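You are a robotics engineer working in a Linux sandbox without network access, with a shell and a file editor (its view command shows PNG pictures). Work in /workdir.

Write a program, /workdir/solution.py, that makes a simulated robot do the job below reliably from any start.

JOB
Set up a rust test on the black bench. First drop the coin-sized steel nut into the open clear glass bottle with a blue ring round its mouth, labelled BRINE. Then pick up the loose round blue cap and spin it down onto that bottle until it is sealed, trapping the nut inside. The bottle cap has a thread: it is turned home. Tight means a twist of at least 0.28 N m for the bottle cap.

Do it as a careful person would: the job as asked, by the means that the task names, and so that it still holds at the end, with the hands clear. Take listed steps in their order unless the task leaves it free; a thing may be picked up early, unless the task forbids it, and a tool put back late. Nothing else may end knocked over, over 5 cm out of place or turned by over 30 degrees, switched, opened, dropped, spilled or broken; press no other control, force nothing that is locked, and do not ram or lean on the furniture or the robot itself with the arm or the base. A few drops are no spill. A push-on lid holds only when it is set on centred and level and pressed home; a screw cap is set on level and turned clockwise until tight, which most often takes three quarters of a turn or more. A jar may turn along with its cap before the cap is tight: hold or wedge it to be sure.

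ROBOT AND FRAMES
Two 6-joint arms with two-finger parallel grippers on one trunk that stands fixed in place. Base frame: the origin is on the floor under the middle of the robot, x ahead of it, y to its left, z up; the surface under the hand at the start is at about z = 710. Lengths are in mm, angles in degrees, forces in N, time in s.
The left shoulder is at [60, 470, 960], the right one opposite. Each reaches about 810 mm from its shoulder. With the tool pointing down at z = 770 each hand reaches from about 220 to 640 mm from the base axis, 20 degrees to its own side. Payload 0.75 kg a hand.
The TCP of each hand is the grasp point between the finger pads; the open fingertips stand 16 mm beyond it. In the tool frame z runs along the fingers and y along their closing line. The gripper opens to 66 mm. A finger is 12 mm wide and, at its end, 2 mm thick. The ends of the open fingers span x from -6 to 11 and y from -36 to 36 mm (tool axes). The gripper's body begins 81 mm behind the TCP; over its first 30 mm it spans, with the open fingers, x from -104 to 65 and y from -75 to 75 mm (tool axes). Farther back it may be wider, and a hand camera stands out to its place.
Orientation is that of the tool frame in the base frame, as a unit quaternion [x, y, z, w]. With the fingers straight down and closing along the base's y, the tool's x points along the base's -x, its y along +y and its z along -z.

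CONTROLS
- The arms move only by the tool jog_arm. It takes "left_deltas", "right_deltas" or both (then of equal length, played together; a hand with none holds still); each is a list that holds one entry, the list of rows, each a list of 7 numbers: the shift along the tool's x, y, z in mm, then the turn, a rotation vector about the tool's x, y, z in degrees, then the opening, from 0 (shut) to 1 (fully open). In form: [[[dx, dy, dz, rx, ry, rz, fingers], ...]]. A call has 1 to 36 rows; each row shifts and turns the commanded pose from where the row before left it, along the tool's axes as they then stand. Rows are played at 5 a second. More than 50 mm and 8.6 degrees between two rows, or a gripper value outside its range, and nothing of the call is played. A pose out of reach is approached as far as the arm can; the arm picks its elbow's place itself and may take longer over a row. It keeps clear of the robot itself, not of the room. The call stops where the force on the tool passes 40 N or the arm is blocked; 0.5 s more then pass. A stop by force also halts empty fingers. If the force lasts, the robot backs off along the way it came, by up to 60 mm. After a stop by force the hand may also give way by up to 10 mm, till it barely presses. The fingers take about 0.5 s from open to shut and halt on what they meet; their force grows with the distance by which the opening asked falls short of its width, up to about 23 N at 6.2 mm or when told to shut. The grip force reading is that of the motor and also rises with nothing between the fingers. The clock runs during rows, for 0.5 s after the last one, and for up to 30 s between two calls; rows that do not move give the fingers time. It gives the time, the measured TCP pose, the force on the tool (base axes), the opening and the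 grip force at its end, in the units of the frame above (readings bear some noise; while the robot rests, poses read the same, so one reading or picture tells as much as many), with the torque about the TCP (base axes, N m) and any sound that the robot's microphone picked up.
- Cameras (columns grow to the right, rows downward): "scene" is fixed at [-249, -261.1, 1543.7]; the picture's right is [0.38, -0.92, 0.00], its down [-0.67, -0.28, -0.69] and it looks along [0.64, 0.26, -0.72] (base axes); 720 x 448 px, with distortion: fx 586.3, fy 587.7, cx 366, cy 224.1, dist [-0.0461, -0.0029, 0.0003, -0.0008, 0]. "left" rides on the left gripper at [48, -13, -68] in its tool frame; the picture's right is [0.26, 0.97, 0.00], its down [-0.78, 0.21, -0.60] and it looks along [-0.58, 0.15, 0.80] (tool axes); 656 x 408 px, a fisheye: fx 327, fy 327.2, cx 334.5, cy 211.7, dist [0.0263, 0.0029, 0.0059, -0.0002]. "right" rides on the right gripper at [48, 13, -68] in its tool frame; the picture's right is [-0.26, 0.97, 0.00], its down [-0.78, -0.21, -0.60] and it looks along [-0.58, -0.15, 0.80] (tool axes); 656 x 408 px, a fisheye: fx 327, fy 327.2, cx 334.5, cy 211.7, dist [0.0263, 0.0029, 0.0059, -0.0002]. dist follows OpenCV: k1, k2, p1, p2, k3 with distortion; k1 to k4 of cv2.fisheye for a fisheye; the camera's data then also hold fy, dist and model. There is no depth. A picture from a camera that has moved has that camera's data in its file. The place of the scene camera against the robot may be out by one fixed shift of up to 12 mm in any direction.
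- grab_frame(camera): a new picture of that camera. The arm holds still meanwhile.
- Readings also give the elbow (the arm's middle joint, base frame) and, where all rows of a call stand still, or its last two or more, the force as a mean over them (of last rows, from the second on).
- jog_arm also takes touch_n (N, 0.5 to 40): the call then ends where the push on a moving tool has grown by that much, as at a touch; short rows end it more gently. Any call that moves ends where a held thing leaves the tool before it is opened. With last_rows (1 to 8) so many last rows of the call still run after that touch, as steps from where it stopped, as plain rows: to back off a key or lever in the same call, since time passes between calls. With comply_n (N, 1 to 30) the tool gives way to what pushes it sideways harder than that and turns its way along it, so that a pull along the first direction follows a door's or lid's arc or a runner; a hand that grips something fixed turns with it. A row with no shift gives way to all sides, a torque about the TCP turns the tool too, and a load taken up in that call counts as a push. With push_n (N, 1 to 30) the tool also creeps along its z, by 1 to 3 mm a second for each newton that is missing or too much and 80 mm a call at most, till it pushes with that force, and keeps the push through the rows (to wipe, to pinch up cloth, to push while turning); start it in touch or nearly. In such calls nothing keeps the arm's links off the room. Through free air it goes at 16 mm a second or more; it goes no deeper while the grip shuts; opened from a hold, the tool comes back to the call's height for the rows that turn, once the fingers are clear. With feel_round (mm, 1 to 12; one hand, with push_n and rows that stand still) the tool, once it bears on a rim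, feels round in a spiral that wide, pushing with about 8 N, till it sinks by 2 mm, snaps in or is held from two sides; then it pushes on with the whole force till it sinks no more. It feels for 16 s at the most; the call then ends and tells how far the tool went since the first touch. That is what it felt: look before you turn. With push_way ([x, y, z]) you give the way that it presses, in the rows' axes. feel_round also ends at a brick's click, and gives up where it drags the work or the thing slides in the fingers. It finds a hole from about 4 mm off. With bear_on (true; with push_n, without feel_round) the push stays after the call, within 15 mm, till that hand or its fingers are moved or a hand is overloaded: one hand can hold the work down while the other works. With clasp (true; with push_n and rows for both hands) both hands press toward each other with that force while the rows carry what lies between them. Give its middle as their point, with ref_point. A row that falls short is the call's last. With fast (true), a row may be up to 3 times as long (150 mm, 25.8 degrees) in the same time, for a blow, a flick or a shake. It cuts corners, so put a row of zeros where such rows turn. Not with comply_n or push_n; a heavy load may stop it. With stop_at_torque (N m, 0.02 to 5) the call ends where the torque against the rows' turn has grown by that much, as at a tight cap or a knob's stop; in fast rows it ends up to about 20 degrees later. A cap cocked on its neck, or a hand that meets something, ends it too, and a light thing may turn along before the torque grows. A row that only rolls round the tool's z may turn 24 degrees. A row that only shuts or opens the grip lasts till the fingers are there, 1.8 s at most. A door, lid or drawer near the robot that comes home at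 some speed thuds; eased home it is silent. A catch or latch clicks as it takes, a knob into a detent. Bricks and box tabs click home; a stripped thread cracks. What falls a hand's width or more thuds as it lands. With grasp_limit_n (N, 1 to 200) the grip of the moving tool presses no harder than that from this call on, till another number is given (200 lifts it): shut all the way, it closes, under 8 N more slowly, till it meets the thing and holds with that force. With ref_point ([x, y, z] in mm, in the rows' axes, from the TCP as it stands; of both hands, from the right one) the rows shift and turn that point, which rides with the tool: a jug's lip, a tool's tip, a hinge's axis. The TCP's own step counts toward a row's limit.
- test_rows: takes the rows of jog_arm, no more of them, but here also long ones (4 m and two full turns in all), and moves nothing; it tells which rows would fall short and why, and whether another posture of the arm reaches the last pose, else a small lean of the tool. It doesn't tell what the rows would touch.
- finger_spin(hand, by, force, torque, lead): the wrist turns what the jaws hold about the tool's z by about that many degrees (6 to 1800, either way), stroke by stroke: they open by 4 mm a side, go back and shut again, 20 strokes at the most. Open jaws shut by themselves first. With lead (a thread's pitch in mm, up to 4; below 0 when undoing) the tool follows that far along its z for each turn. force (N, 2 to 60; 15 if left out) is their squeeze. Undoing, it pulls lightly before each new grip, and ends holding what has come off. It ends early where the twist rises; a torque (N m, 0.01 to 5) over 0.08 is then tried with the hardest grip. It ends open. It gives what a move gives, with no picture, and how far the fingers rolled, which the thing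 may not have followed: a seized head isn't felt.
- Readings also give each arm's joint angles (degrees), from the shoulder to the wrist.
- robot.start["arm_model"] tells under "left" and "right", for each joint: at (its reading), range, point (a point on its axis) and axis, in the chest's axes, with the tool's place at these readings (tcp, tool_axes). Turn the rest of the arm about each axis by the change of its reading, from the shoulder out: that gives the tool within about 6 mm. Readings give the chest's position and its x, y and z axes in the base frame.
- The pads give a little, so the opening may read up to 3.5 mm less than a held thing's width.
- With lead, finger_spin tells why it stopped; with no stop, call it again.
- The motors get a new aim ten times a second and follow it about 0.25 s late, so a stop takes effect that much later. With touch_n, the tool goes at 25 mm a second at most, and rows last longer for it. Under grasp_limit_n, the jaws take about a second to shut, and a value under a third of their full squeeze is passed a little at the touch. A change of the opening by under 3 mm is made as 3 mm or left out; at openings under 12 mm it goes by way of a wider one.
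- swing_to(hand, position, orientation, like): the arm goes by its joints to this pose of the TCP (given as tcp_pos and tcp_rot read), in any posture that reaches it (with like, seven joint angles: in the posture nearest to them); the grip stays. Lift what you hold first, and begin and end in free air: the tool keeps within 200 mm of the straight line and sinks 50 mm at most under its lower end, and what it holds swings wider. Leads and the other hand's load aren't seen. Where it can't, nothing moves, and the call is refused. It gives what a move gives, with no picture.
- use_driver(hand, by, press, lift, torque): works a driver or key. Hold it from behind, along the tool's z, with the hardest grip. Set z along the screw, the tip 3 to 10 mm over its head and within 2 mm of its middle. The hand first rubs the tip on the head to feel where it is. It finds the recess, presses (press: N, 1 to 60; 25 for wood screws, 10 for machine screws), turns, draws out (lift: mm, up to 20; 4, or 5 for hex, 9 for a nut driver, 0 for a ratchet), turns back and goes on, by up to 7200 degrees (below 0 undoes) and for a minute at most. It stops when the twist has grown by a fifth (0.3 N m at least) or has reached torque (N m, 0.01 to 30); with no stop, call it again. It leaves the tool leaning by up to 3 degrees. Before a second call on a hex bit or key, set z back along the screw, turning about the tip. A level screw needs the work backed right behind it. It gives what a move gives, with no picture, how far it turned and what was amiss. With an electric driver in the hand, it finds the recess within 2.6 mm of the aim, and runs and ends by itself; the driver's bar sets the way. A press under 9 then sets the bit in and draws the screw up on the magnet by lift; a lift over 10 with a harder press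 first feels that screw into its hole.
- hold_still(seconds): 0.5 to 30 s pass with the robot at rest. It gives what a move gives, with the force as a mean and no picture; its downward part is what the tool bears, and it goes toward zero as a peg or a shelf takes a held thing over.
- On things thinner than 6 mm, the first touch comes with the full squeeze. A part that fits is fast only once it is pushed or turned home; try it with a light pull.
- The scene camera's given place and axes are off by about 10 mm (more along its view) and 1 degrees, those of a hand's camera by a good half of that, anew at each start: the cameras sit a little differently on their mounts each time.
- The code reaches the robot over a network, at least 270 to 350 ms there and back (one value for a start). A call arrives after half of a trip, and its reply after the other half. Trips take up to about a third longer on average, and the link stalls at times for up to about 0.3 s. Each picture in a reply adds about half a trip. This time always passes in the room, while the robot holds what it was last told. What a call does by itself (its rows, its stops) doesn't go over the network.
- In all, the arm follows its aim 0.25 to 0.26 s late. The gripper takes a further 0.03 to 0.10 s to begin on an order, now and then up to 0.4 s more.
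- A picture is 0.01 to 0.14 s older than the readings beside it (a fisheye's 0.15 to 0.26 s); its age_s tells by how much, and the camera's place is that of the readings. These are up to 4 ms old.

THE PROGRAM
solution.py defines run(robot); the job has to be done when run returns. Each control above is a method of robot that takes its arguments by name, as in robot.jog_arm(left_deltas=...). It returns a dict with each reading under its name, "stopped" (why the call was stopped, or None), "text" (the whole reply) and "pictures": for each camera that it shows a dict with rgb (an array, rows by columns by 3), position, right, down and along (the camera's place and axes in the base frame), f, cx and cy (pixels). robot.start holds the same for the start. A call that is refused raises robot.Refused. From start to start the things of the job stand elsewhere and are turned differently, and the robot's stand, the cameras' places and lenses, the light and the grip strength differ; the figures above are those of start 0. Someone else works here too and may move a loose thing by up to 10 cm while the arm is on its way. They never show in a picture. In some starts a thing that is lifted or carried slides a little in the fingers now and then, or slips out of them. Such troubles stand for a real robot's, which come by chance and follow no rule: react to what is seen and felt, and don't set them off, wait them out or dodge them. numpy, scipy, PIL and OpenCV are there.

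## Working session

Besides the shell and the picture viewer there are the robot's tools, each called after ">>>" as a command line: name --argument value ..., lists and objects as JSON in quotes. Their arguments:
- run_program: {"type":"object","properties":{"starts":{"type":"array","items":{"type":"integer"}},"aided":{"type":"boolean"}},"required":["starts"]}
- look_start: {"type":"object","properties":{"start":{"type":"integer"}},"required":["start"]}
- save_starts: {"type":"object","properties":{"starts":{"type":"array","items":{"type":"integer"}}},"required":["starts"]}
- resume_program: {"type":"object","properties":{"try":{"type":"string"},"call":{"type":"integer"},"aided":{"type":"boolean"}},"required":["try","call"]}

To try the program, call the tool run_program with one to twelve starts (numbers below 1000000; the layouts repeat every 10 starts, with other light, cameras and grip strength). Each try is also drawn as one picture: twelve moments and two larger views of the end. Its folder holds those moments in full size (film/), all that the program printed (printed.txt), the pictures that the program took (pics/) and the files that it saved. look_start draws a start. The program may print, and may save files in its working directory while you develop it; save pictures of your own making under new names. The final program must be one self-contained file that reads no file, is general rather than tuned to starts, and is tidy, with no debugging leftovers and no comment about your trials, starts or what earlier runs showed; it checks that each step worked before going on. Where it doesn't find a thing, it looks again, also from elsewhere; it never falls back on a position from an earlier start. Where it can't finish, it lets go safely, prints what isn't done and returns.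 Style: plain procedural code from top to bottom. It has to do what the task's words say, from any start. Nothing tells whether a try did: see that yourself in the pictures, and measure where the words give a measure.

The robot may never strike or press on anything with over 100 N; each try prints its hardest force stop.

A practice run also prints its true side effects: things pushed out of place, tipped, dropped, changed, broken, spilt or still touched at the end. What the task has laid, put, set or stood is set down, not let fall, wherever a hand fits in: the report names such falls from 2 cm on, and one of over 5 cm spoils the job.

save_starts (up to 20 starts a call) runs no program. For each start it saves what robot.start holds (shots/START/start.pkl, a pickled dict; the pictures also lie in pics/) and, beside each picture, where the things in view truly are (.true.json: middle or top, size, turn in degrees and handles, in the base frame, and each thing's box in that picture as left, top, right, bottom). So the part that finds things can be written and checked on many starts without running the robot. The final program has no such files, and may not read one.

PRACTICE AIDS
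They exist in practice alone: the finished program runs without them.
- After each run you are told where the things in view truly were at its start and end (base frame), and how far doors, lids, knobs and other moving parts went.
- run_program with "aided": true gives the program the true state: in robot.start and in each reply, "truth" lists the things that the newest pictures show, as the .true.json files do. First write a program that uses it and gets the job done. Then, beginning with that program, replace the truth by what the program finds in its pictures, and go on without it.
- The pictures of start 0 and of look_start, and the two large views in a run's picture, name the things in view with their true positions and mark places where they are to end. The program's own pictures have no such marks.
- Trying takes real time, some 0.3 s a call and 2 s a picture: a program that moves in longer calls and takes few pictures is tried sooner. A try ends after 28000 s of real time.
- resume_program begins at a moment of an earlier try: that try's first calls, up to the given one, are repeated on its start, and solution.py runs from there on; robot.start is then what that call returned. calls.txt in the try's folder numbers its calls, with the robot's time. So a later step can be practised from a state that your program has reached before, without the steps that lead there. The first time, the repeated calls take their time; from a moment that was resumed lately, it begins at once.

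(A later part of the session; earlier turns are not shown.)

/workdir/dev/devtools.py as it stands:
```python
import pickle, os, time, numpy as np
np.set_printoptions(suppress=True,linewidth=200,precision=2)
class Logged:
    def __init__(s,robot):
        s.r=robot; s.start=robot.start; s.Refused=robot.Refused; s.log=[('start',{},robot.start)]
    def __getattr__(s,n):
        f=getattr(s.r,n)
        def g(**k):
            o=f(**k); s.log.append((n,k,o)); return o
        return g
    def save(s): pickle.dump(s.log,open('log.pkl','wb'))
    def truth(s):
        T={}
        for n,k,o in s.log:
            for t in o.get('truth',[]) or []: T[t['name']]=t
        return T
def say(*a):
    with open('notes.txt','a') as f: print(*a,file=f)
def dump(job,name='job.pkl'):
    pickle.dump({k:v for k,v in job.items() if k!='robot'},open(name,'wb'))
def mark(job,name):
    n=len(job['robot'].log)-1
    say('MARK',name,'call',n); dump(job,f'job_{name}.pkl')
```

```bash
cd /workdir; head -c 29000 dev/p3_act.py
```

```text
# ---------------------------------------------------------------- getting about

FINDERS = {"nut": find_nuts, "cap": find_caps, "bottle": find_rings, "capped bottle": find_seated_caps}


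def other(job, arm):
    return job[HANDS[arm["hand"] == "left"]]


def is_level(arm):
    return true_tool(arm)[2, 2] > -0.3


def rise(job, arm):
    """Lift the hand straight up, clear of the glassware."""
    now = true_tool(arm)
    if now[2, 3] < CLEAR_Z - 8:
        move(job, arm, shifted(now, UP * min(30, CLEAR_Z - now[2, 3])), within=5, speed=50)
        move(job, arm, shifted(now, UP * (CLEAR_Z - now[2, 3])))


def park(job, arm):
    """Take the hand up and away to its own side; a level hand first backs off the bottle."""
    if is_level(arm):
        now = true_tool(arm)
        away = np.linalg.norm(now[:2, 3] - job["bottle"][:2])
        back = shifted(now, -now[:3, 2] * max(0.0, STANDOFF - away))
        move(job, arm, back, within=5, speed=40)
        move(job, arm, shifted(back, UP * (SWING_Z - back[2, 3])))
        swing(job, arm, joints_for(arm, parking(arm), np.array([35.0, -12, 112, 0, 80, 35])))
    rise(job, arm)
    move(job, arm, parking(arm), within=25)


def go_over(job, arm, pose):
    """Bring the hand over pose at a clear height, with the other hand out of the way."""
    park(job, other(job, arm))
    rise(job, arm)
    move(job, arm, shifted(pose, UP * max(0.0, CLEAR_Z - pose[2, 3])), within=6)


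def search(job, arm, name):
    """Look for a thing from the outlooks, first from those that face its last known place; None if it isn't seen."""
    last = job.get(name.split()[-1], np.array([350.0, 0.0, BENCH]))

    def aside(looker, pose):
        middle = on_level(pose @ true_mount(looker), unit(np.array([0, -0.3, 1])), last[2])
        return np.linalg.norm(middle[:2] - last[:2])

    lookers = (arm, other(job, arm))
    ranked = [sorted(outlooks(looker), key=lambda pose: aside(looker, pose)) for looker in lookers]
    for share in (slice(0, 3), slice(3, None)):
        for looker, poses in zip(lookers, ranked):
            for pose in poses[share]:
                go_over(job, looker, pose)
                found = agreed(job, [look(job, looker)], FINDERS[name], 1)
                if found is not None:
                    return found
    return None


def find_again(job, arm, name):
    found = search(job, arm, name)
    if found is None:
        raise Unfinished("the %s is nowhere to be seen" % name)
    job[name.split()[-1]] = found


def stays(job, name, seen, reach):
    """Note where a thing was just seen. Tells whether that is within reach of where it was thought to be."""
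    if seen is None:
        return False
    shift, job[name] = np.linalg.norm(seen[:2] - job[name][:2]), seen
    return shift < reach


# ---------------------------------------------------------------- choosing how to hold the hand

def box_points(x, y, z):
    return np.array(np.meshgrid(np.linspace(*x, 9), np.linspace(*y, 9), z)).reshape(3, -1).T


BODY_POINTS = np.r_[box_points((-104, 65), (-30, 30), (-81, -111, -140)), box_points((-40, 40), (-75, 75), (-81, -111)),
                    box_points((-40, 40), (-40, 40), (-170, -200, -240)), box_points((40, 65), (-25, 25), (-58,))]
WIDTHS = {"nut": NUT_WIDTH, "cap": 2 * CAP_RADIUS}
OPENINGS = {"nut": 34.0, "cap": 58.0}
STANDOFF, SWING_Z = 65.0, 950.0
HEADINGS = np.arange(180, -180, -10)
LEANS = (0, -8, -14, -20, -26, -32)


def hand_points(pose, opening):
    """Points that fill the hand at pose, its fingers open by so much."""
    fingers = [box_points((-wide, wide), (-opening / 2 - thick, opening / 2 + thick), (z,))
               for z, wide, thick in ((TIP, 6, 3), (-25, 16, 17), (-55, 22, 36))]
    return carry(pose, np.concatenate([BODY_POINTS, *fingers]))


def heading(rotation):
    return np.degrees(np.arctan2(-rotation[0, 1], rotation[1, 1]))


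def bearing(arm, point):
    x, y = point[:2] - arm["points"][1][:2]
    return np.degrees(np.arctan2(y, x))


def gap_to_bottle(job, points):
    radius = np.interp(points[:, 2], [MOUTH_Z - 50, RING_Z], [BOTTLE_RADIUS, RING_RADIUS])
    aside = np.linalg.norm(points[:, :2] - job["bottle"][:2], axis=1) - radius
    return np.where(points[:, 2] > MOUTH_Z, np.hypot(np.maximum(aside, 0), points[:, 2] - MOUTH_Z), aside).min()


def crowding(job, pose, opening, gap=np.inf):
    """The cost of having little room at pose, where gap parts the hand from what the caller minds.

    Clear glass hides its height, so the other things on the bench are all taken to be as tall as the bottle.
    """
    body, hand = carry(pose, BODY_POINTS), hand_points(pose, opening)
    gap = min(gap, np.maximum(body[:, 0] - STAND_X, body[:, 2] - STAND_Z).min(), body[:, 2].min() - BENCH - 5)
    if gap < 4:
        return np.inf
    clutter = np.r_[25, job["clutter"].query(hand[hand[:, 2] < MOUTH_Z + 15, :2], distance_upper_bound=25)[0]]
    touching = np.count_nonzero(clutter < 7)
    return 2 * max(0, 25 - gap) + 1.5 * (25 - clutter.min()) + 150 * (touching > 0) + touching


def awkwardness(job, arm, pose, opening, gap=np.inf):
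    """The cost of working at pose and coming down to it from above; infinite where that can't be done."""
    reach = max(stretch(arm, pose), stretch(arm, shifted(pose, UP * max(10.0, CLEAR_Z - pose[2, 3]))))
    roll = (heading(pose[:3, :3]) - bearing(arm, carry(pose, [0, 0, -WRIST])) + 180) % 360 - 180
    if reach > LONGEST_STRETCH or abs(roll) > 155:
        return np.inf
    lean = np.degrees(np.arccos(np.clip(-pose[2, 2], -1, 1)))
    return 0.6 * lean + 0.03 * abs(roll) + max(0, reach - EASY_STRETCH) + crowding(job, pose, opening, gap)


def pinch_pose(top, height, yaw, pitch, gap=1.5):
    """The pose that has a thing between the fingertips, which end gap over its underside."""
    rotation = pointing_down(yaw, pitch)
    tips = np.r_[top[:2], top[2] - height + gap + 6 * abs(np.sin(np.radians(pitch)))]
    tips[:2] += rotation[:2, 2] / rotation[2, 2] * (tips[2] - top[2] + height / 2)
    return frame(tips - TIP * rotation[:, 2], rotation)


def bench_pinch(name, spot, yaw, pitch):
    height = NUT_HEIGHT if name == "nut" else CAP_HEIGHT
    return pinch_pose(np.r_[spot[:2], BENCH + height], height, yaw, pitch)


def best_pinch(job, arm, name, spot, pitch):
    """The least awkward heading for a hand to pinch a thing that lies at spot, and its cost."""
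    yaws = spot[3] + 60 * np.arange(6) if name == "nut" else HEADINGS
    poses = [bench_pinch(name, spot, yaw, pitch) for yaw in yaws]
    return min((awkwardness(job, arm, pose, OPENINGS[name], gap_to_bottle(job, hand_points(pose, OPENINGS[name]))), yaw)
               for pose, yaw in zip(poses, yaws))


def drop_pose(job, yaw, pitch):
    """The pose that has the nut just over the middle of the bottle's mouth."""
    return pinch_pose(np.r_[job["bottle"][:2], MOUTH_Z + 3 + NUT_HEIGHT], NUT_HEIGHT, yaw, pitch)


def best_drop(job, arm):
    """The least awkward way for a hand to hold the nut over the bottle: its cost, heading and pitch."""
    ahead = bearing(arm, job["bottle"])
    return min((awkwardness(job, arm, drop_pose(job, ahead + aside, pitch), NUT_WIDTH), ahead + aside, pitch)
               for aside in (-30, 0, 30) for pitch in LEANS + (-40,))


def cap_pose(job, yaw, pitch):
    """The pose that has the cap between the fingers while it sits on the bottle."""
    return pinch_pose(np.r_[job["bottle"][:2], SEATED_Z], CAP_HEIGHT, yaw, pitch, 2.5)


def best_stroke(job, arm, pitch, length, holder=None):
    """The least awkward clockwise stroke of so many degrees on the cap: its cost and its first heading."""
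    poses = [cap_pose(job, yaw, pitch) for yaw in HEADINGS]
    gaps = [np.inf] * len(poses)
    if holder is not None:
        in_the_way = cKDTree(carry(holder, BODY_POINTS))
        gaps = [in_the_way.query(hand_points(pose, OPENINGS["cap"]))[0].min() + 10 for pose in poses]
    costs = [awkwardness(job, arm, pose, OPENINGS["cap"], gap) for pose, gap in zip(poses, gaps)] * 2
    return min((max(costs[i:i + length // 10 + 1]), yaw) for i, yaw in enumerate(HEADINGS))


def level_joints(arm, pose):
    ahead = -arm["side"] * bearing(arm, carry(pose, [0, 0, -WRIST]))
    return joints_for(arm, pose, np.array([ahead, 35, 125, 0, -70, 0]))


def hold_pose(job, yaw, back=4.0):
    """The pose that has the bottle's shoulder between the fingers of a level hand, or that is so far back from it."""
    rotation = pointing_down(yaw, -90)
    return frame(np.r_[job["bottle"][:2], HOLD_Z] - back * rotation[:, 2], rotation)


def best_hold(job, arm):
    """The least awkward heading from which a hand can hold the bottle, and its cost."""
    plans = []
    for aside in range(-70, 71, 10):
        yaw = bearing(arm, job["bottle"]) + aside
        poses = [hold_pose(job, yaw), hold_pose(job, yaw, STANDOFF)]
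        cost = 0.2 * abs(aside) + max(crowding(job, pose, FULL_WIDTH) for pose in poses)
        for pose in poses + [shifted(poses[1], UP * (SWING_Z - HOLD_Z))]:
            q = level_joints(arm, pose)
            within = np.all((q > arm["range"][:, 0] + 6) & (q < arm["range"][:, 1] - 6))
            if not within or q[4] > -20 or stretch(arm, pose) > EASY_STRETCH:
                cost = np.inf
        plans.append((cost, yaw))
    return min(plans)


# ---------------------------------------------------------------- picking up and putting down

def holds(job, arm, name):
    return WIDTHS[name] - 5 < job["reading"][arm["hand"] + "_gripper_width"] < WIDTHS[name] + 4


def release(job, arm):
    """Stop pressing down, and open the fingers wide."""
    if arm["pressing"]:
        if is_level(arm):
            set_grip(job, arm, job["reading"][arm["hand"] + "_gripper_width"] + 2)
        bear_down(job, arm, -arm["pressing"])
    arm["load"] = None
    set_grip(job, arm, FULL_WIDTH)


def pick_up(job, arm, name, yaw, pitch):
    """Come down on a thing, looking on the way, and pinch it. Tells whether it is in the hand."""
    go_over(job, arm, bench_pinch(name, job[name], yaw, pitch))
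    set_grip(job, arm, OPENINGS[name])
    for height in (CLEAR_Z - BENCH - 20, 70, 25, 0):
        pose = bench_pinch(name, job[name], yaw, pitch)
        if height > 70:
            pass
        elif height:
            place(job, arm, shifted(pose, UP * height), 1.5, 3, 70)
        else:
            place(job, arm, shifted(pose, UP * 9), 1.0, 2)
            place(job, arm, pose, 0.5, 0.8, 20)
        view = look(job, arm)
        ring, seen = nearest(find_rings(job, view), job["bottle"], 150), nearest(FINDERS[name](job, view), job[name], 150)
        if seen is None and height >= 70:
            continue
        if seen is None:
            find_again(job, arm, name)
            return False
        if not stays(job, name, seen, 8 if height else 2.5) or ring is not None and not stays(job, "bottle", ring, 8):
            return False
    set_grip(job, arm, 0)
    if not holds(job, arm, name):
        set_grip(job, arm, OPENINGS[name])
        return False
    arm["load"], arm["pitch"] = name, pitch
    return True


def put_down(job, arm, spot):
    """Set what the hand holds down on the bench at spot, and let go."""
    name, pitch = arm["load"], arm["pitch"]
    cost, yaw = best_pinch(job, arm, name, spot, pitch)
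    pose = bench_pinch(name, spot, yaw, pitch)
    go_over(job, arm, pose)
    place(job, arm, shifted(pose, UP * 12), 2, 2, 70)
    step_to(job, arm, shifted(pose, UP), 15)
    set_grip(job, arm, OPENINGS[name])
    job[name], arm["load"] = np.r_[spot[:2], job[name][2], yaw, job[name][4:]], None
    rise(job, arm)


def delivery_costs(job, arm, name):
    """What it costs a hand to take a thing to the bottle, for each pitch at which it may have picked it up."""
    if name == "nut":
        return dict.fromkeys((0, 12, -12, 24, -24, 36), best_drop(job, arm)[0])
    return {pitch: best_stroke(job, arm, pitch, SETTING_TURN)[0] for pitch in LEANS + (12, 24)}


def hand_over(job, arm, taker):
    """Set what the hand holds down where the other hand can pick it up."""
    name, pitch = arm["load"], arm["pitch"]
    spots = [np.array([x, y, BENCH, 0]) for x in range(250, 371, 30) for y in range(-120, 121, 40)]
    put_down(job, arm, min(spots, key=lambda spot: best_pinch(job, arm, name, spot, pitch)[0]
                           + best_pinch(job, taker, name, spot, 0)[0]))


def fetch(job, name):
    """Get a thing into a hand that can take it to the bottle; the other hand brings it nearer if need be."""
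    blocked = []
    for _ in range(12):
        deliveries = {hand: delivery_costs(job, job[hand], name) for hand in HANDS}
        taker = min(HANDS, key=lambda hand: min(deliveries[hand].values()))
        relay = min(deliveries[taker].values()) + 45
        plans = []
        for hand in HANDS:
            for pitch, delivery in deliveries[hand].items():
                cost, yaw = best_pinch(job, job[hand], name, job[name], pitch)
                cost += min(delivery, relay) + 300 * blocked.count((hand, pitch))
                plans.append((cost, hand, yaw, pitch, delivery <= relay))
        cost, hand, yaw, pitch, direct = min(plans)
        say('plan',name,min(plans))
        if cost == np.inf:
            raise Unfinished("no hand can get at the %s and take it to the bottle" % name)
        try:
            held = pick_up(job, job[hand], name, yaw, pitch)
        except Blocked:
            say('BLOCKED')
            blocked.append((hand, pitch))
            continue
        if held and direct:
            return job[hand]
        if held:
            hand_over(job, job[hand], job[taker])
    raise Unfinished("the %s could not be picked up" % name)


# ---------------------------------------------------------------- the nut

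def release_nut(job, arm):
    """Take the held nut over the bottle's mouth, looking on the way, and let it go. Tells whether that was done."""
    for _ in range(6):
        cost, yaw, pitch = best_drop(job, arm)
        if cost == np.inf:
            put_down(job, arm, job["nut"])
            return False
        go_over(job, arm, drop_pose(job, yaw, pitch))
        for lowered in (False, True):
            if lowered:
                place(job, arm, drop_pose(job, yaw, pitch), 1.0, 1.5, 30)
            seen = see_ring(job, look(job, arm))
            say('  nut over',lowered,seen)
            if not holds(job, arm, "nut"):
                return False
            if seen is None:
                find_again(job, arm, "bottle")
            if not stays(job, "bottle", seen, 2.5 if lowered else 8):
                break
        else:
            set_grip(job, arm, NUT_WIDTH + 10)
            return True
    raise Unfinished("the nut could not be brought over the bottle's mouth")


def peering_pose(job, arm, yaw, pitch, roll, back):
    """A pose that has the camera over the bottle's mouth, or so far back from it."""
    rotation = pointing_down(yaw, pitch, roll)
    eye = np.r_[job["bottle"][:2], CLEAR_Z + 75] - back * turn([0, 0, yaw])[:, 0]
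    return frame(eye - rotation @ arm["mount"][:3, 3], rotation)


def nut_in_bottle(job, arm):
    """Look down into the bottle from a few places, till the nut is seen on its bottom."""
    ahead = bearing(arm, job["bottle"])
    for pitch, back in ((0, 80), (15, 0), (-10, 115)):
        poses = [peering_pose(job, arm, ahead + aside, pitch, roll, back) for aside in (0, 90, -90) for roll in (0, 25, -25)]
        pose = min(poses, key=lambda pose: awkwardness(job, arm, pose, FULL_WIDTH))
        if awkwardness(job, arm, pose, FULL_WIDTH) < np.inf:
            go_over(job, arm, pose)
            view = look(job, arm)
            stays(job, "bottle", see_ring(job, view), 0)
            if sunken_nut(job, view):
                return True
    return False


def drop_nut(job):
    for _ in range(6):
        arm = fetch(job, "nut")
        released = release_nut(job, arm)
        arm["load"] = None
        rise(job, arm)
        set_grip(job, arm, FULL_WIDTH)
        if released and nut_in_bottle(job, arm):
            return
        found = search(job, arm, "nut")
        if found is None:
            if released or nut_in_bottle(job, arm):
                return
            raise Unfinished("the nut slipped from the fingers and is nowhere to be seen")
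        job["nut"] = found
    raise Unfinished("the nut did not get into the bottle")


# ---------------------------------------------------------------- the cap

SETTING_TURN = 60


def cap_top(arm):
    return true_tool(arm) @ arm["seat"]


def turn_cap(job, arm, degrees, **options):
    """Turn the gripped cap clockwise about its own axis. Gives the degrees that the hand has turned."""
    before = cap_top(arm)
    goal = joints_for(arm, before @ frame(rotation=turn([0, 0, -degrees])) @ np.linalg.inv(arm["seat"]))
    drive(job, arm, goal, int(np.ceil(abs(degrees) / 3.5)), **options)
    return -turn_of(before[:3, :3].T @ cap_top(arm)[:3, :3])[2]


def setting_pose(job, arm, yaw, height):
    """The pose that has the held cap level, with its rim so high over the bottle's mouth."""
    return frame([*job["bottle"][:2], MOUTH_Z + CAP_HEIGHT + height], turn([0, 0, yaw])) @ np.linalg.inv(arm["seat"])


def bring_cap(job, arm, first_seat):
    """Take the held cap to just over the bottle's mouth, looking at both on the way. Tells whether it is there."""
    for _ in range(6):
        cost, yaw = best_stroke(job, arm, arm["pitch"], SETTING_TURN)
        if cost == np.inf:
            return False
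        go_over(job, arm, setting_pose(job, arm, yaw, 0))
        for lowered in (False, True, True, True):
            if lowered:
                place(job, arm, setting_pose(job, arm, yaw, 4), 0.35, 1.5, 25)
            view = look(job, arm)
            if not holds(job, arm, "cap") or not follow_cap(job, view, [3, 0.3, 3, 0.3, 2, 0.01, 0.01]):
                return False
            slide = np.linalg.inv(first_seat) @ arm["seat"]
            if np.linalg.norm(slide[:3, 3]) > 7 or np.linalg.norm(turn_of(slide[:3, :3])) > 12:
                return False
            seen = see_ring(job, view)
            say('  bring',lowered,slide[:3,3],turn_of(slide[:3,:3]),seen,cap_top(arm)[:3,3])
            if seen is None:
                find_again(job, arm, "bottle")
            if not stays(job, "bottle", seen, 6):
                break
            top = cap_top(arm)
            if lowered and np.linalg.norm(top[:2, 3] - seen[:2]) < 0.9 and np.linalg.norm(top[:2, 2]) < 0.045:
                return True
    return False


def on_rim(arm):
    return cap_top(arm)[2, 3] > SEATED_Z + 3.5


def seat_cap(job, arm):
    """Press the cap lightly on the neck and start it on the thread. Gives the degrees turned, or None."""
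    yaw = heading(cap_top(arm)[:3, :3])
    place(job, arm, setting_pose(job, arm, yaw, 0.5), 0.35, 1.0, 15)
    say('  touch',cap_top(arm)[:3,3])
    step_to(job, arm, setting_pose(job, arm, yaw, -12), 12)
    say('  pushed',cap_top(arm)[:3,3],job['reading'][arm['hand']+'_force'])
    for twist in (20, -20):
        if on_rim(arm):
            turn_cap(job, arm, twist)
            say('  wiggled',cap_top(arm)[:3,3],job['reading'][arm['hand']+'_force'])
    if on_rim(arm):
        r=call(job, "jog_arm", push_n=4, feel_round=3, push_way=(-arm["seat"][:3, 2]).tolist(),
             **{arm["hand"] + "_deltas": [[[0, 0, 0, 0, 0, 0, 0]] * 10]})
        arm["pressing"] = 4
        say('  felt',cap_top(arm)[:3,3],r['stopped'],job['reading'][arm['hand']+'_force'])
    else:
        bear_down(job, arm, 4)
        say('  pressed',cap_top(arm)[:3,3],job['reading'][arm['hand']+'_force'])
    turned = None if on_rim(arm) else turn_cap(job, arm, 20) + turn_cap(job, arm, 20)
    say('  started',cap_top(arm)[:3,3],job['reading'][arm['hand']+'_force'])
    bear_down(job, arm, -4)
    return turned


def see_capped_bottle(job, arm, reach):
    """Look at the cap on the bottle. Tells whether it is within reach of where it was thought to be."""
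    return stays(job, "bottle", nearest(find_seated_caps(job, look(job, arm)), job["bottle"], 150), reach)


def set_cap_on(job):
    """Put the cap on the bottle and start it on the thread. Gives the degrees turned."""
    for _ in range(6):
        arm = fetch(job, "cap")
        view = look(job, arm)
        tool = true_tool(arm)
        arm["seat"] = np.linalg.inv(tool) @ frame(job["cap"][:3], turn([0, 0, heading(tool[:3, :3])]))
        follow_cap(job, view, [3, 3, 0.03, 0.02, 0.02, 0.3, 1.5])
        first_seat, turned = arm["seat"], None
        for _ in range(3):
            if not bring_cap(job, arm, first_seat):
                break
            mark(job,'over')
            turned = seat_cap(job, arm)
            say('  seated',turned,cap_top(arm)[:3,3])
            if turned is not None:
                break
        if turned is None and holds(job, arm, "cap"):
            put_down(job, arm, job["cap"])
        release(job, arm)
        rise(job, arm)
        if turned is not None and see_capped_bottle(job, arm, 150):
            return turned
        find_again(job, arm, "cap")
    raise Unfinished("the cap did not get on the bottle's neck")


def plan_turning(job):
    """Share out the work on the capped bottle: who turns, how, and from where the other holds."""
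    plans = []
    for hand in HANDS:
        hold_cost, hold_yaw = best_hold(job, other(job, job[hand]))
        for pitch in LEANS:
            length = 80 if pitch else 280
            cost, yaw = best_stroke(job, job[hand], pitch, length, hold_pose(job, hold_yaw))
            plans.append((cost + hold_cost / 3 + 15 * bool(pitch), hand, yaw, pitch, length, hold_yaw))
    if min(plans)[0] == np.inf:
        raise Unfinished("the hands cannot both get at the bottle")
    say('turn plan',min(plans))
    return min(plans)[1:]


def hold_bottle(job, holder, hold_yaw, turner, yaw, pitch):
    """Take the bottle's shoulder between the fingers of a level hand, while the other hand watches from above."""
    park(job, turner)
    park(job, holder)
    set_grip(job, holder, FULL_WIDTH)
    swing(job, holder, level_joints(holder, shifted(hold_pose(job, hold_yaw, STANDOFF), UP * (SWING_Z - HOLD_Z))))
    move(job, holder, hold_pose(job, hold_yaw, STANDOFF), within=5, speed=60)
    move(job, turner, shifted(cap_pose(job, yaw, pitch), UP * (CLEAR_Z - SEATED_Z)), within=5)
    for back in (35, 18, 4):
        if not see_capped_bottle(job, turner, 8 if back == 35 else 3):
            return False
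        place(job, holder, hold_pose(job, hold_yaw, back), 1.0, 1.2, 25)
    set_grip(job, holder, 60)
    bear_down(job, holder, 16)
    width = set_grip(job, holder, 0)
    say('  hold width',width)
    return 46 < width < 64 and see_capped_bottle(job, turner, 6)


def twist_on(job, arm):
    """The twist with which the hand turns the cap, in N m."""
    reading, hand = job["reading"], arm["hand"]
    return -np.dot(reading[hand + "_moment"], read_pose(reading, hand)[:3, 2])


def stroke(job, arm, yaw, pitch, length):
    """Grip the cap and turn it till it is tight or the stroke is used up. Gives the degrees and whether it is tight."""
    set_grip(job, arm, OPENINGS["cap"])
    move(job, arm, shifted(cap_pose(job, yaw, pitch), UP * 25), within=4, speed=50)
    place(job, arm, cap_pose(job, yaw, pitch), 0.6, 1.0, 25)
    set_grip(job, arm, 0)
    if not holds(job, arm, "cap"):
        raise Unfinished("the cap on the bottle could not be gripped")
    arm["seat"] = np.linalg.inv(cap_pose(job, yaw, pitch)) @ frame([*job["bottle"][:2], SEATED_Z])
    turned, twists = 0.0, [0.0]
    while turned < length - 2 and len(twists) < 60 and twists[-1] < AIMED_TWIST and np.sum(np.array(twists) > TIGHT) < 5:
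        turned += turn_cap(job, arm, min(length - turned, np.clip((AIMED_TWIST + 0.05 - twists[-1]) / 0.03, 5, 16)))
        twists.append(twist_on(job, arm))
        h=other(job,arm)['hand']; r=job['reading']
        say('  turned %.0f twist %.2f'%(turned,twists[-1]),cap_top(arm)[:3,3],r['stopped'] or '',r[arm['hand']+'_force'],r[arm['hand']+'_gripper_width'],'| holder',r[h+'_tcp_pos'],r[h+'_force'],r[h+'_moment'][2],r[h+'_gripper_width'])
    set_grip(job, arm, OPENINGS["cap"])
    move(job, arm, shifted(true_tool(arm), UP * 25), within=5, speed=40)
    return turned, twists[-1] >= AIMED_TWIST or np.sum(np.array(twists) > TIGHT) >= 5


def screw_cap_down(job, turned):
    """Hold the bottle with one hand and turn the cap with the other till it is tight."""
    for _ in range(5):
        hand, yaw, pitch, length, hold_yaw = plan_turning(job)
        turner, holder = job[hand], other(job, job[hand])
        if hold_bottle(job, holder, hold_yaw, turner, yaw, pitch):
            break
        park(job, turner)
        release(job, holder)
        park(job, holder)
        find_again(job, turner, "capped bottle")
    else:
        raise Unfinished("the bottle could not be held")
    mark(job,'held')
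    while turned < 1100:
        degrees, tight = stroke(job, turner, yaw, pitch, length)
        turned += max(degrees, 10)
        say('stroke',turned,tight)
        if tight:
            return
        move(job, turner, shifted(cap_pose(job, yaw, pitch), UP * 35), within=5)
        if not see_capped_bottle(job, turner, 15):
            raise Unfinished("the cap is no longer on the bottle")
    raise Unfinished("the cap did not get tight")


# ---------------------------------------------------------------- the job

def find_things(job):
    for name in ("bottle", "nut", "cap"):
        found = agreed(job, job["views"], FINDERS[name], 3)
        if found is None:
            find_again(job, job["left"], name)
        else:
            job[name] = found
    map_clutter(job)


def let_go(job):
    """Set down what is still held, free the bottle and take both hands away."""
    for arm in sorted((job[hand] for hand in HANDS), key=is_level):
        if arm["load"] and holds(job, arm, arm["load"]):
            put_down(job, arm, job[arm["load"]])
        release(job, arm)
        park(job, arm)
```

```bash
cd /workdir; tail -c +29001 dev/p3_act.py; cat dev/head.py; cat solution.py
```

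```text
import sys; sys.path.insert(0,'/workdir/dev')
from devtools import *
for _f in ('p1_base','p2_see','p3_act'): exec(compile(open(f'/workdir/dev/{_f}.py').read(),_f,'exec'))
def resume(robot,path):
    job=pickle.load(open('/workdir/runs/'+path,'rb')); job['robot']=robot
    for h in HANDS: job[h].setdefault('pressing',0.0)
    call(job,'hold_still',seconds=0.5)
    return job
def begin(robot):
    job={"robot":robot,"reading":robot.start,"views":[],"links":[]}
    for h in HANDS: job[h]=describe_arm(robot.start,h)
    measure_arms(job); find_things(job)
    for h in HANDS: say(h,job[h]['errors'])
    for n in ('nut','cap','bottle'): say(n,job[n])
    mark(job,'cal')
    return job
def truths(job,tag):
    T=job['robot'].truth()
    f=lambda t: t and (t['centre'],t['yaw'],t['tilt'],t['foot_top_z'])
    say('TRUTH',tag,'t=%.0f'%job['reading']['time_s'],*[(n,f(T.get(n))) for n in ('nut','bottle cap','lab bottle')])
def rest(job,stage=0):
    import traceback
    try:
        if stage<1: drop_nut(job); truths(job,'nut'); mark(job,'nut')
        turned=40
        if stage<2: turned=set_cap_on(job); truths(job,'on'); mark(job,'on')
        say('TWIST',screw_cap_down(job,turned)); truths(job,'tight')
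    except (Unfinished,job['robot'].Refused) as e:
        say('FAIL',repr(e),traceback.format_exc()); print('FAIL',repr(e))
    let_go(job); job['robot'].grab_frame(camera='scene'); truths(job,'end'); dump(job,'job_end.pkl')
exec(open('/workdir/dev/head.py').read())
def run(robot):
    robot=Logged(robot)
    try:
        rest(begin(robot))
    finally: robot.save()
```

```bash
cd /workdir; cat dev/devtools.py; cat dev/t15.py; cat dev/vv.py; cat dev/lg.py; cat runs/021_start4/notes.txt | head -60; ls runs/021_start4
```

```text
import pickle, os, time, numpy as np
np.set_printoptions(suppress=True,linewidth=200,precision=2)
class Logged:
    def __init__(s,robot):
        s.r=robot; s.start=robot.start; s.Refused=robot.Refused; s.log=[('start',{},robot.start)]
    def __getattr__(s,n):
        f=getattr(s.r,n)
        def g(**k):
            o=f(**k); s.log.append((n,k,o)); return o
        return g
    def save(s): pickle.dump(s.log,open('log.pkl','wb'))
    def truth(s):
        T={}
        for n,k,o in s.log:
            for t in o.get('truth',[]) or []: T[t['name']]=t
        return T
def say(*a):
    with open('notes.txt','a') as f: print(*a,file=f)
def dump(job,name='job.pkl'):
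    pickle.dump({k:v for k,v in job.items() if k!='robot'},open(name,'wb'))
def mark(job,name):
    n=len(job['robot'].log)-1
    say('MARK',name,'call',n); dump(job,f'job_{name}.pkl')
exec(open('/workdir/dev/head.py').read())
job=pickle.load(open('runs/021_start4/job_end.pkl','rb'))
ims=[]
spot=np.array([371+6.5,-10+5,718.])
for i,v in enumerate(job['views']):
    if i<28: continue
    cam=view_pose(job,v)
    p=to_pixels(v,(spot-cam[:3,3])@cam[:3,:3]).round().astype(int)
    if 20<p[0]<636 and 20<p[1]<388 and unhidden(job,v,1)[p[1],p[0]]:
        c=cv2.resize(v['rgb'][p[1]-20:p[1]+20,p[0]-20:p[0]+20],None,fx=5,fy=5,interpolation=cv2.INTER_CUBIC)
        cv2.putText(c,'%d %s'%(i,(cam[:3,3]-spot).astype(int)),(2,12),0,0.4,(255,255,0),1); ims.append(c)
while len(ims)%6: ims.append(ims[0]*0)
cv2.imwrite('pics/m0.png',np.vstack([np.hstack(ims[i:i+6]) for i in range(0,len(ims),6)])[...,::-1])
# montage of job views with fitted outlines: vv.py job.pkl i j k...
exec(open('/workdir/dev/head.py').read())
import sys
job=pickle.load(open(sys.argv[1],'rb'))
if len(sys.argv)==2:
    for i,v in enumerate(job['views']):
        if i>23: print(i,v['hand'],'w%.1f'%v['width'],true_tool(job[v['hand']],v['q'])[:3,3],'%.0f'%heading(true_tool(job[v['hand']],v['q'])[:3,:3]))
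    sys.exit()
ims=[]
for a in sys.argv[2:]:
    v=job['views'][int(a)]; im=v['rgb'].copy()
    for rays,_ in blue_outlines(job,v,False):
        p=to_pixels(v,rays).round().astype(int); im[p[:,1],p[:,0]]=(255,0,0)
    cv2.putText(im,a,(5,20),0,0.6,(255,255,0),1)
    ims.append(im)
if len(ims)%2: ims.append(ims[0]*0)
cv2.imwrite('/workdir/pics/m0.png',np.vstack([np.hstack(ims[i:i+2]) for i in range(0,len(ims),2)])[...,::-1])
import pickle,sys,numpy as np
L=pickle.load(open(sys.argv[1]+'/log.pkl','rb'))
a,b=int(sys.argv[2]),int(sys.argv[3])
for i,(n,k,o) in list(enumerate(L))[a:b]:
    if n=='grab_frame':
        print(i,'pic',k['camera'],[(t['name'],t['centre'],t['tilt']) for t in o.get('truth',[]) if t['name'] in('nut','bottle cap','lab bottle')]); continue
    h='left' if 'left_deltas' in k or k.get('hand')=='left' else 'right' if 'right_deltas' in k or k.get('hand')=='right' else h if 'h' in dir() else 'left'
    rows=k.get(h+'_deltas',[[]])[0]
    print(i,n[:4],h[0],len(rows),{a:b for a,b in k.items() if a in('push_n','feel_round')} or '',o['time_s'],o[h+'_tcp_pos'],'F',o[h+'_force'],'w',o[h+'_gripper_width'],'q',np.round(o[h+'_joint angles']).astype(int)[[0,1,3,4,5,6]].tolist(),o['stopped'] or '')
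left [ 0.38  0.07  0.24 -4.07  0.85  0.73  2.41 -3.22  0.84  0.19 -0.03 -3.71  3.76 12.35 -0.09 -0.08 -0.05]
right [ 1.77  0.32  0.2  -2.84 -5.03  1.99 -2.41  3.22 -1.35 -0.34 -0.46 -2.61  0.17  8.04  0.04 -0.84  0.05]
nut [433.88 -67.87 718.    15.22]
cap [304.21 123.8  726.    -0.    -0.    20.76  12.4 ]
bottle [297.3    1.89 834.75   0.    -0.    20.77   1.5 ]
MARK cal call 86
plan nut (np.float64(15.647239243138847), 'right', np.float64(195.21665720683305), 12, np.True_)
  nut over False [296.86   1.94 834.75   0.     0.    20.72   1.5 ]
  sunken 0.3843407
  sunken 0.43920067
  sunken 0.44837624
FAIL Unfinished('the nut slipped from the fingers and is nowhere to be seen') Traceback (most recent call last):
  File "<string>", line 24, in rest
  File "p3_act", line 382, in drop_nut
<run_path>.Unfinished: the nut slipped from the fingers and is nowhere to be seen

TRUTH end t=553 ('nut', ([371.0, -10.0, 718.0], 70.0, 90, [706.0, 730.0])) ('bottle cap', ([300.0, 120.0, 718.0], -90.0, 0, [710.0, 726.0])) ('lab bottle', ([291.0, -2.0, 780.0], 120.0, 0, [710.0, 850.0]))
calls.txt
film
film.png
job_cal.pkl
job_end.pkl
log.pkl
notes.txt
pics
printed.txt
solution.py
```

```bash
cd /workdir; cat runs/021_start1/notes.txt | cut -c1-220 | head -90; cat runs/021_start1/printed.txt | head; nproc; free -g
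```

```text
left [-0.98  0.06 -0.27  2.5   0.43 -2.59  2.13  0.28 -1.42 -0.22  0.04 -0.82 -1.37 -3.96 -0.07 -0.15  0.1 ]
right [ 0.24 -0.36  0.31 -0.33 -2.38 -0.45 -2.13 -0.28 -1.74 -0.   -0.01 -1.62  2.57 -2.42  0.32  0.44 -0.05]
nut [ 321.23 -182.85  718.    -12.19]
cap [303.21 119.43 726.     0.     0.    20.97  13.75]
bottle [260.76 -18.75 834.75  -0.    -0.    20.81   1.47]
MARK cal call 82
plan nut (np.float64(0.0035872949568693), 'right', np.float64(47.81458117998274), 0, np.True_)
plan nut (np.float64(8.840355023651272), 'right', np.float64(-12.151142825390993), 12, np.True_)
  nut over False [260.62 -18.82 834.75  -0.     0.    20.73   1.5 ]
  nut over True [260.38 -18.66 834.75   0.     0.    20.71   1.5 ]
  sunken 0.889766
TRUTH nut t=295 ('nut', ([256.0, -19.0, 718.0], -114.0, 0, [714.0, 722.0])) ('bottle cap', ([300.0, 120.0, 718.0], -90.0, 0, [710.0, 726.0])) ('lab bottle', ([257.0, -18.0, 780.0], 13.0, 0, [710.0, 850.0]))
MARK nut call 139
plan cap (np.float64(1.1120097780171816), 'left', np.int64(-60), 0, np.True_)
   held [-0.29  0.17  0.   -0.   -0.   20.78 14.22] 0.7916666666666666 285
   held [ 1.03  0.32 -2.43 -0.13 -0.44 20.78 14.22] 0.75 231
  bring False [ 1.03  0.32 -2.43] [-0.13 -0.44  0.  ] [261.15 -18.92 834.75  -0.     0.    20.71   1.47] [261.31 -18.22 893.29]
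   held [-0.53 -0.14  0.1  -0.09 -1.39 20.78 14.22] 0.4583333333333333 155
  bring True [ 0.5   0.18 -2.33] [-0.22 -1.83  0.  ] [261.22 -19.05 834.75  -0.     0.    20.71   1.47] [260.87 -18.78 870.04]
MARK over call 181
  touch [260.88 -18.99 867.31]
  pushed [262.53 -18.95 855.33] [-4.1, 7.3, 4.5]
  pressed [262.53 -19.07 855.25] [0.7, -2.8, 13.2]
  started [262.97 -18.95 854.72] [1.7, -6.2, 13.5]
  seated 39.51820364100793 [263.08 -19.05 854.71]
TRUTH on t=411 ('nut', ([257.0, -18.0, 718.0], -119.0, 0, [714.0, 722.0])) ('bottle cap', ([258.0, -16.0, 848.0], -105.0, 0, [840.0, 856.0])) ('lab bottle', ([258.0, -16.0, 780.0], 8.0, 0, [710.0, 850.0]))
MARK on call 200
turn plan (np.float64(6.943146127270019), 'left', np.int64(70), 0, 280, np.float64(105.97881541709012))
  hold width 61.2
MARK held call 224
  turned 16 twist 0.03 [261.88 -17.51 855.15]  [-1.8, 3.7, 0.2] 39.9 | holder [271.0, -20.2, 805.8] [1.6, -0.1, 22.1] 0.18 61.2
  turned 32 twist 0.02 [261.87 -17.53 854.97]  [-1.2, 2.4, 0.5] 39.9 | holder [271.0, -20.2, 805.9] [1.3, -0.9, 21.9] 0.17 61.2
  turned 47 twist 0.15 [261.87 -17.51 854.85]  [-8.1, 19.5, -2.4] 39.9 | holder [271.0, -20.2, 805.9] [0.9, 1.1, 22.7] 0.17 61.2
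  turned 62 twist 0.10 [261.85 -17.42 854.77]  [-6.8, 16.3, -4.0] 39.9 | holder [271.0, -20.2, 805.9] [1.6, 0.0, 22.9] 0.16 61.2
  turned 79 twist 0.10 [261.86 -17.51 854.56]  [-6.2, 13.8, -3.1] 39.9 | holder [271.0, -20.2, 805.9] [2.1, 0.1, 22.2] 0.15 61.2
  turned 94 twist 0.09 [261.97 -17.62 854.27]  [7.5, -19.1, 3.3] 39.9 | holder [271.1, -20.3, 805.8] [1.4, -1.1, 22.3] 0.18 61.2
  turned 110 twist 0.14 [262.07 -17.63 854.07]  [-1.1, 2.8, -0.3] 39.9 | holder [271.0, -20.2, 805.9] [0.3, 0.0, 22.2] 0.15 61.2
  turned 126 twist 0.10 [261.98 -17.63 853.97]  [-6.4, 17.6, -5.0] 39.9 | holder [270.9, -20.1, 805.9] [0.4, 0.2, 22.7] 0.1 61.2
  turned 142 twist 0.11 [261.96 -17.73 853.79]  [-1.7, 6.1, -1.8] 39.9 | holder [270.9, -20.1, 805.9] [0.7, 0.8, 22.5] 0.13 61.2
  turned 158 twist 0.12 [261.77 -17.82 853.57]  [1.1, -5.6, 0.0] 39.9 | holder [271.0, -20.1, 805.9] [1.2, 0.2, 22.9] 0.14 61.2
  turned 174 twist 0.12 [261.58 -18.12 853.27]  [7.4, -20.7, 0.4] 39.9 | holder [271.0, -20.1, 805.8] [1.2, -0.1, 22.9] 0.15 61.2
  turned 190 twist 0.10 [261.38 -17.92 853.07]  [1.1, -4.1, -0.6] 39.9 | holder [270.9, -20.1, 805.9] [1.6, -0.2, 23.0] 0.1 61.2
  turned 206 twist 0.13 [261.18 -17.92 852.97]  [-6.1, 13.9, -4.2] 39.9 | holder [270.9, -20.0, 805.9] [0.3, -0.3, 23.2] 0.06 61.2
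  turned 221 twist 0.42 [261.17 -17.83 852.78]  [3.8, -13.8, -0.6] 39.9 | holder [271.0, -20.1, 805.9] [0.4, -0.5, 23.4] -0.12 61.2
  turned 227 twist 0.58 [260.87 -17.52 852.66]  [1.2, -7.9, 0.8] 39.9 | holder [271.0, -20.1, 805.9] [0.4, 0.7, 23.0] -0.19 61.2
stroke 266.18125144445787 True
TWIST None
TRUTH tight t=528 ('nut', ([257.0, -18.0, 718.0], -120.0, 0, [714.0, 722.0])) ('bottle cap', ([258.0, -16.0, 846.0], 26.0, 0, [838.0, 854.0])) ('lab bottle', ([258.0, -16.0, 780.0], 7.0, 0, [710.0, 850.0]))
TRUTH end t=558 ('nut', ([257.0, -22.0, 718.0], -131.0, 0, [714.0, 722.0])) ('bottle cap', ([258.0, -20.0, 846.0], 14.0, 0, [838.0, 854.0])) ('lab bottle', ([258.0, -20.0, 780.0], -4.0, 0, [710.0, 850.0]))
2
               total        used        free      shared  buff/cache   available
Mem:               3           0           3           0           0           3
Swap:              0           0           0
```

```bash
cd /workdir; python3 dev/lg.py runs/021_start4 86 135 | cut -c1-230; python3 dev/t15.py; python3 dev/vv.py runs/021_start4/job_end.pkl
```

```text
86 jog_ r 25  173.9 [300.4, -300.4, 1014.3] F [12.0, 8.7, 1.6] w 65.9 q [35, -12, 112, 1, 79, 34] 
87 jog_ r 32  198.8 [427.4, -93.2, 899.2] F [-12.2, -12.9, 0.1] w 65.9 q [47, 34, 70, -4, 70, -86] 
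88 jog_ r 16  202.9 [429.5, -88.9, 898.9] F [-5.2, -7.3, 1.8] w 65.9 q [47, 35, 69, -4, 70, -145] 
89 jog_ r 4  204.8 [429.3, -88.6, 898.7] F [-5.2, -3.9, 1.6] w 34.0 q [47, 35, 69, -4, 70, -146] 
90 hold r 0  206.2 [429.4, -88.6, 898.6] F [-3.9, -3.9, 1.3] w 34.0 q [47, 35, 69, -4, 70, -146] 
91 pic right [('nut', [427.0, -74.0, 714.0], 0), ('lab bottle', [291.0, -2.0, 780.0], 0), ('bottle cap', [300.0, 120.0, 718.0], 0)]
92 jog_ r 14  211.1 [428.8, -89.1, 802.5] F [2.0, 3.0, 6.2] w 34.0 q [48, 42, 76, -5, 56, -144] 
93 hold r 0  212.5 [428.4, -89.4, 802.0] F [2.3, 3.3, 4.3] w 34.0 q [47, 42, 76, -5, 56, -144] 
94 hold r 0  213.9 [428.3, -89.7, 801.5] F [0.5, 1.0, 4.4] w 34.0 q [47, 42, 76, -5, 56, -144] 
95 hold r 0  215.4 [428.3, -89.8, 800.9] F [-0.2, 1.9, 5.2] w 34.0 q [47, 42, 76, -5, 56, -144] 
96 hold r 0  216.9 [428.2, -90.0, 800.5] F [-0.3, -0.2, 4.1] w 34.0 q [47, 42, 76, -5, 56, -144] 
97 hold r 0  218.3 [428.0, -90.2, 800.0] F [-1.5, -1.2, 4.6] w 34.0 q [47, 42, 76, -5, 56, -144] 
98 hold r 0  219.8 [427.9, -90.4, 799.7] F [-1.5, -0.8, 3.9] w 34.0 q [47, 42, 76, -5, 56, -144] 
99 pic right [('nut', [427.0, -74.0, 714.0], 0), ('lab bottle', [291.0, -2.0, 780.0], 0), ('bottle cap', [300.0, 120.0, 718.0], 0)]
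100 jog_ r 8  223.3 [430.3, -90.3, 756.0] F [-13.2, -14.7, 4.7] w 34.0 q [48, 47, 76, -6, 52, -142] 
101 hold r 0  224.8 [430.5, -90.1, 755.8] F [-14.7, -15.1, 4.8] w 34.0 q [48, 48, 76, -6, 52, -142] 
102 hold r 0  226.2 [430.8, -89.8, 755.9] F [-11.3, -13.5, 5.5] w 34.0 q [48, 48, 76, -6, 52, -142] 
103 pic right [('nut', [427.0, -74.0, 714.0], 0), ('lab bottle', [291.0, -2.0, 780.0], 0), ('bottle cap', [300.0, 120.0, 718.0], 0)]
104 jog_ r 8  229.8 [429.6, -90.3, 740.7] F [-2.0, -2.0, 4.2] w 34.0 q [48, 49, 76, -6, 50, -142] 
105 jog_ r 7  232.0 [429.8, -89.5, 730.2] F [-12.4, -13.3, 7.0] w 34.0 q [48, 51, 75, -6, 49, -142] 
106 hold r 0  233.5 [430.0, -89.2, 730.2] F [-11.4, -12.6, 5.9] w 34.0 q [48, 51, 75, -6, 49, -142] 
107 pic right [('nut', [427.0, -74.0, 714.0], 0), ('lab bottle', [291.0, -2.0, 780.0], 0), ('bottle cap', [300.0, 120.0, 718.0], 0)]
108 jog_ r 4  236.8 [430.5, -88.6, 730.6] F [-10.4, -11.9, 6.0] w 15.1 q [48, 51, 75, -6, 49, -142] 
109 jog_ r 8  239.3 [429.1, -90.7, 747.1] F [12.2, 14.0, -9.3] w 15.1 q [48, 49, 75, -6, 52, -142] 
110 jog_ r 8  241.8 [429.9, -88.7, 760.0] F [14.2, 15.0, -8.6] w 15.1 q [47, 47, 76, -5, 52, -143] 
111 jog_ r 15  245.7 [428.2, -89.4, 898.1] F [0.3, -0.9, -9.2] w 15.1 q [47, 35, 69, -4, 71, -145] 
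112 jog_ r 27  250.5 [335.8, -39.3, 915.7] F [-2.2, -3.9, -1.3] w 0.0 q [58, 36, 64, -1, 82, -60] stopped in row 18 (right hand): the held thing left the tool; the commanded pose is now the measured one
113 jog_ r 15  254.4 [298.4, -19.1, 906.7] F [-10.2, -19.7, -2.0] w 0.0 q [61, 38, 63, 3, 83, -3] 
114 hold r 0  255.9 [298.5, -18.8, 906.8] F [-10.6, -17.6, -1.7] w 0.0 q [61, 38, 63, 3, 83, -3] 
115 pic right [('nut', [371.0, -10.0, 718.0], 90), ('lab bottle', [291.0, -2.0, 780.0], 0), ('bottle cap', [300.0, 120.0, 718.0], 0)]
116 jog_ r 4  258.9 [297.5, -18.4, 906.6] F [-10.9, -21.0, -2.6] w 65.9 q [61, 38, 63, 3, 84, -3] 
117 jog_ r 15  262.9 [325.3, -152.3, 950.3] F [10.9, 17.0, 0.6] w 65.9 q [58, 14, 94, -17, 75, -5] 
118 jog_ r 7  265.2 [326.2, -153.3, 955.0] F [3.0, 7.1, -5.7] w 65.9 q [58, 14, 94, -17, 75, -5] 
119 hold r 0  266.6 [326.3, -153.3, 955.4] F [4.2, 5.9, -5.1] w 65.9 q [58, 14, 94, -17, 75, -5] 
120 hold r 0  268.1 [326.6, -153.5, 955.8] F [4.6, 9.5, -1.9] w 65.9 q [58, 14, 94, -17, 75, -6] 
121 hold r 0  269.5 [326.7, -153.6, 956.0] F [5.6, 10.5, -2.1] w 65.9 q [58, 14, 94, -17, 75, -6] 
122 pic right [('nut', [371.0, -10.0, 718.0], 90), ('lab bottle', [291.0, -2.0, 780.0], 0), ('bottle cap', [300.0, 120.0, 718.0], 0)]
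123 jog_ r 21  275.7 [394.8, -119.5, 959.1] F [-16.5, -16.1, -5.6] w 65.9 q [45, 29, 68, 3, 87, -105] 
124 jog_ r 7  278.0 [395.3, -119.5, 950.2] F [-15.7, -15.1, -4.3] w 65.9 q [45, 30, 67, 3, 87, -106] 
125 hold r 0  279.4 [395.5, -119.3, 950.4] F [-13.8, -13.8, -4.2] w 65.9 q [45, 30, 67, 4, 87, -106] 
126 pic right [('nut', [371.0, -10.0, 718.0], 90), ('lab bottle', [291.0, -2.0, 780.0], 0), ('bottle cap', [300.0, 120.0, 718.0], 0)]
127 jog_ r 26  286.4 [328.7, -110.5, 943.1] F [12.2, 14.9, 1.1] w 65.9 q [54, 12, 98, -1, 56, 10] 
128 jog_ r 6  288.6 [328.7, -110.4, 948.8] F [12.2, 14.0, 1.4] w 65.9 q [54, 11, 99, -1, 55, 11] 
129 hold r 0  290.1 [328.5, -110.6, 948.8] F [10.7, 13.0, 0.3] w 65.9 q [54, 11, 99, -1, 55, 11] 
130 pic right [('nut', [371.0, -10.0, 718.0], 90), ('lab bottle', [291.0, -2.0, 780.0], 0), ('bottle cap', [300.0, 120.0, 718.0], 0)]
131 jog_ r 22  296.9 [287.4, -312.1, 1016.3] F [9.9, 7.0, 0.7] w 65.9 q [32, -12, 112, 4, 84, 31] 
132 jog_ l 23  302.4 [324.1, 87.4, 947.4] F [-7.0, 11.1, 0.1] w 65.9 q [56, 11, 100, -1, 49, 13] 
133 jog_ l 6  304.4 [323.2, 84.8, 948.5] F [5.8, -6.7, -0.8] w 65.9 q [56, 11, 100, -1, 49, 13] 
134 hold l 0  305.9 [323.1, 84.7, 948.7] F [4.8, -7.1, 0.3] w 65.9 q [56, 11, 100, -1, 49, 13] 
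24 right w34.0 [432.86 -67.53 896.81] -165
25 right w34.0 [430.41 -69.18 797.85] -164
26 right w34.0 [432.8  -68.35 754.04] -165
27 right w34.0 [431.78 -67.82 728.25] -165
28 right w0.0 [298.85   1.52 899.95] 64
29 right w65.9 [ 329.68 -130.61  954.21] 70
30 right w65.9 [ 401.06 -100.51  944.8 ] 150
31 right w65.9 [330.24 -90.15 949.34] 45
32 left w65.9 [330.07  89.51 946.04] -45
33 left w65.9 [378.78  39.04 955.8 ] -90
34 left w65.9 [312.64  58.76 944.68] -90
35 right w65.9 [292.17 -51.19 944.01] -0
36 right w65.9 [ 339.13 -130.6   948.71] 90
37 right w65.9 [311.25 -61.81 946.25] 90
38 right w65.9 [ 310.62 -110.57  951.72] -60
39 right w65.9 [ 399.71 -251.06  955.47] 90
40 right w65.9 [ 299.35 -129.46  950.85] -0
41 right w65.9 [ 330.3  -110.17  954.61] 99
42 right w65.9 [379.01 -39.77 948.53] 90
43 right w65.9 [ 308.77 -257.98  974.88] 0
44 left w65.9 [402.18 100.43 942.29] -149
45 left w65.9 [328.78 130.83 954.36] -70
46 left w65.9 [289.91  49.09 945.98] 0
47 left w65.9 [329.88 109.65 954.84] -100
48 left w65.9 [341.34 130.67 947.27] -90
49 left w65.9 [310.41 108.73 952.97] 60
50 left w65.9 [299.38 129.91 953.45] 0
51 left w65.9 [400.25 250.87 955.02] -90
52 left w65.9 [311.21 260.2  971.43] -0
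53 right w65.9 [298.21 -33.39 899.47] 63
54 right w65.9 [316.57 -20.27 894.61] -26
55 right w65.9 [284.3  -54.14 912.91] 64
```

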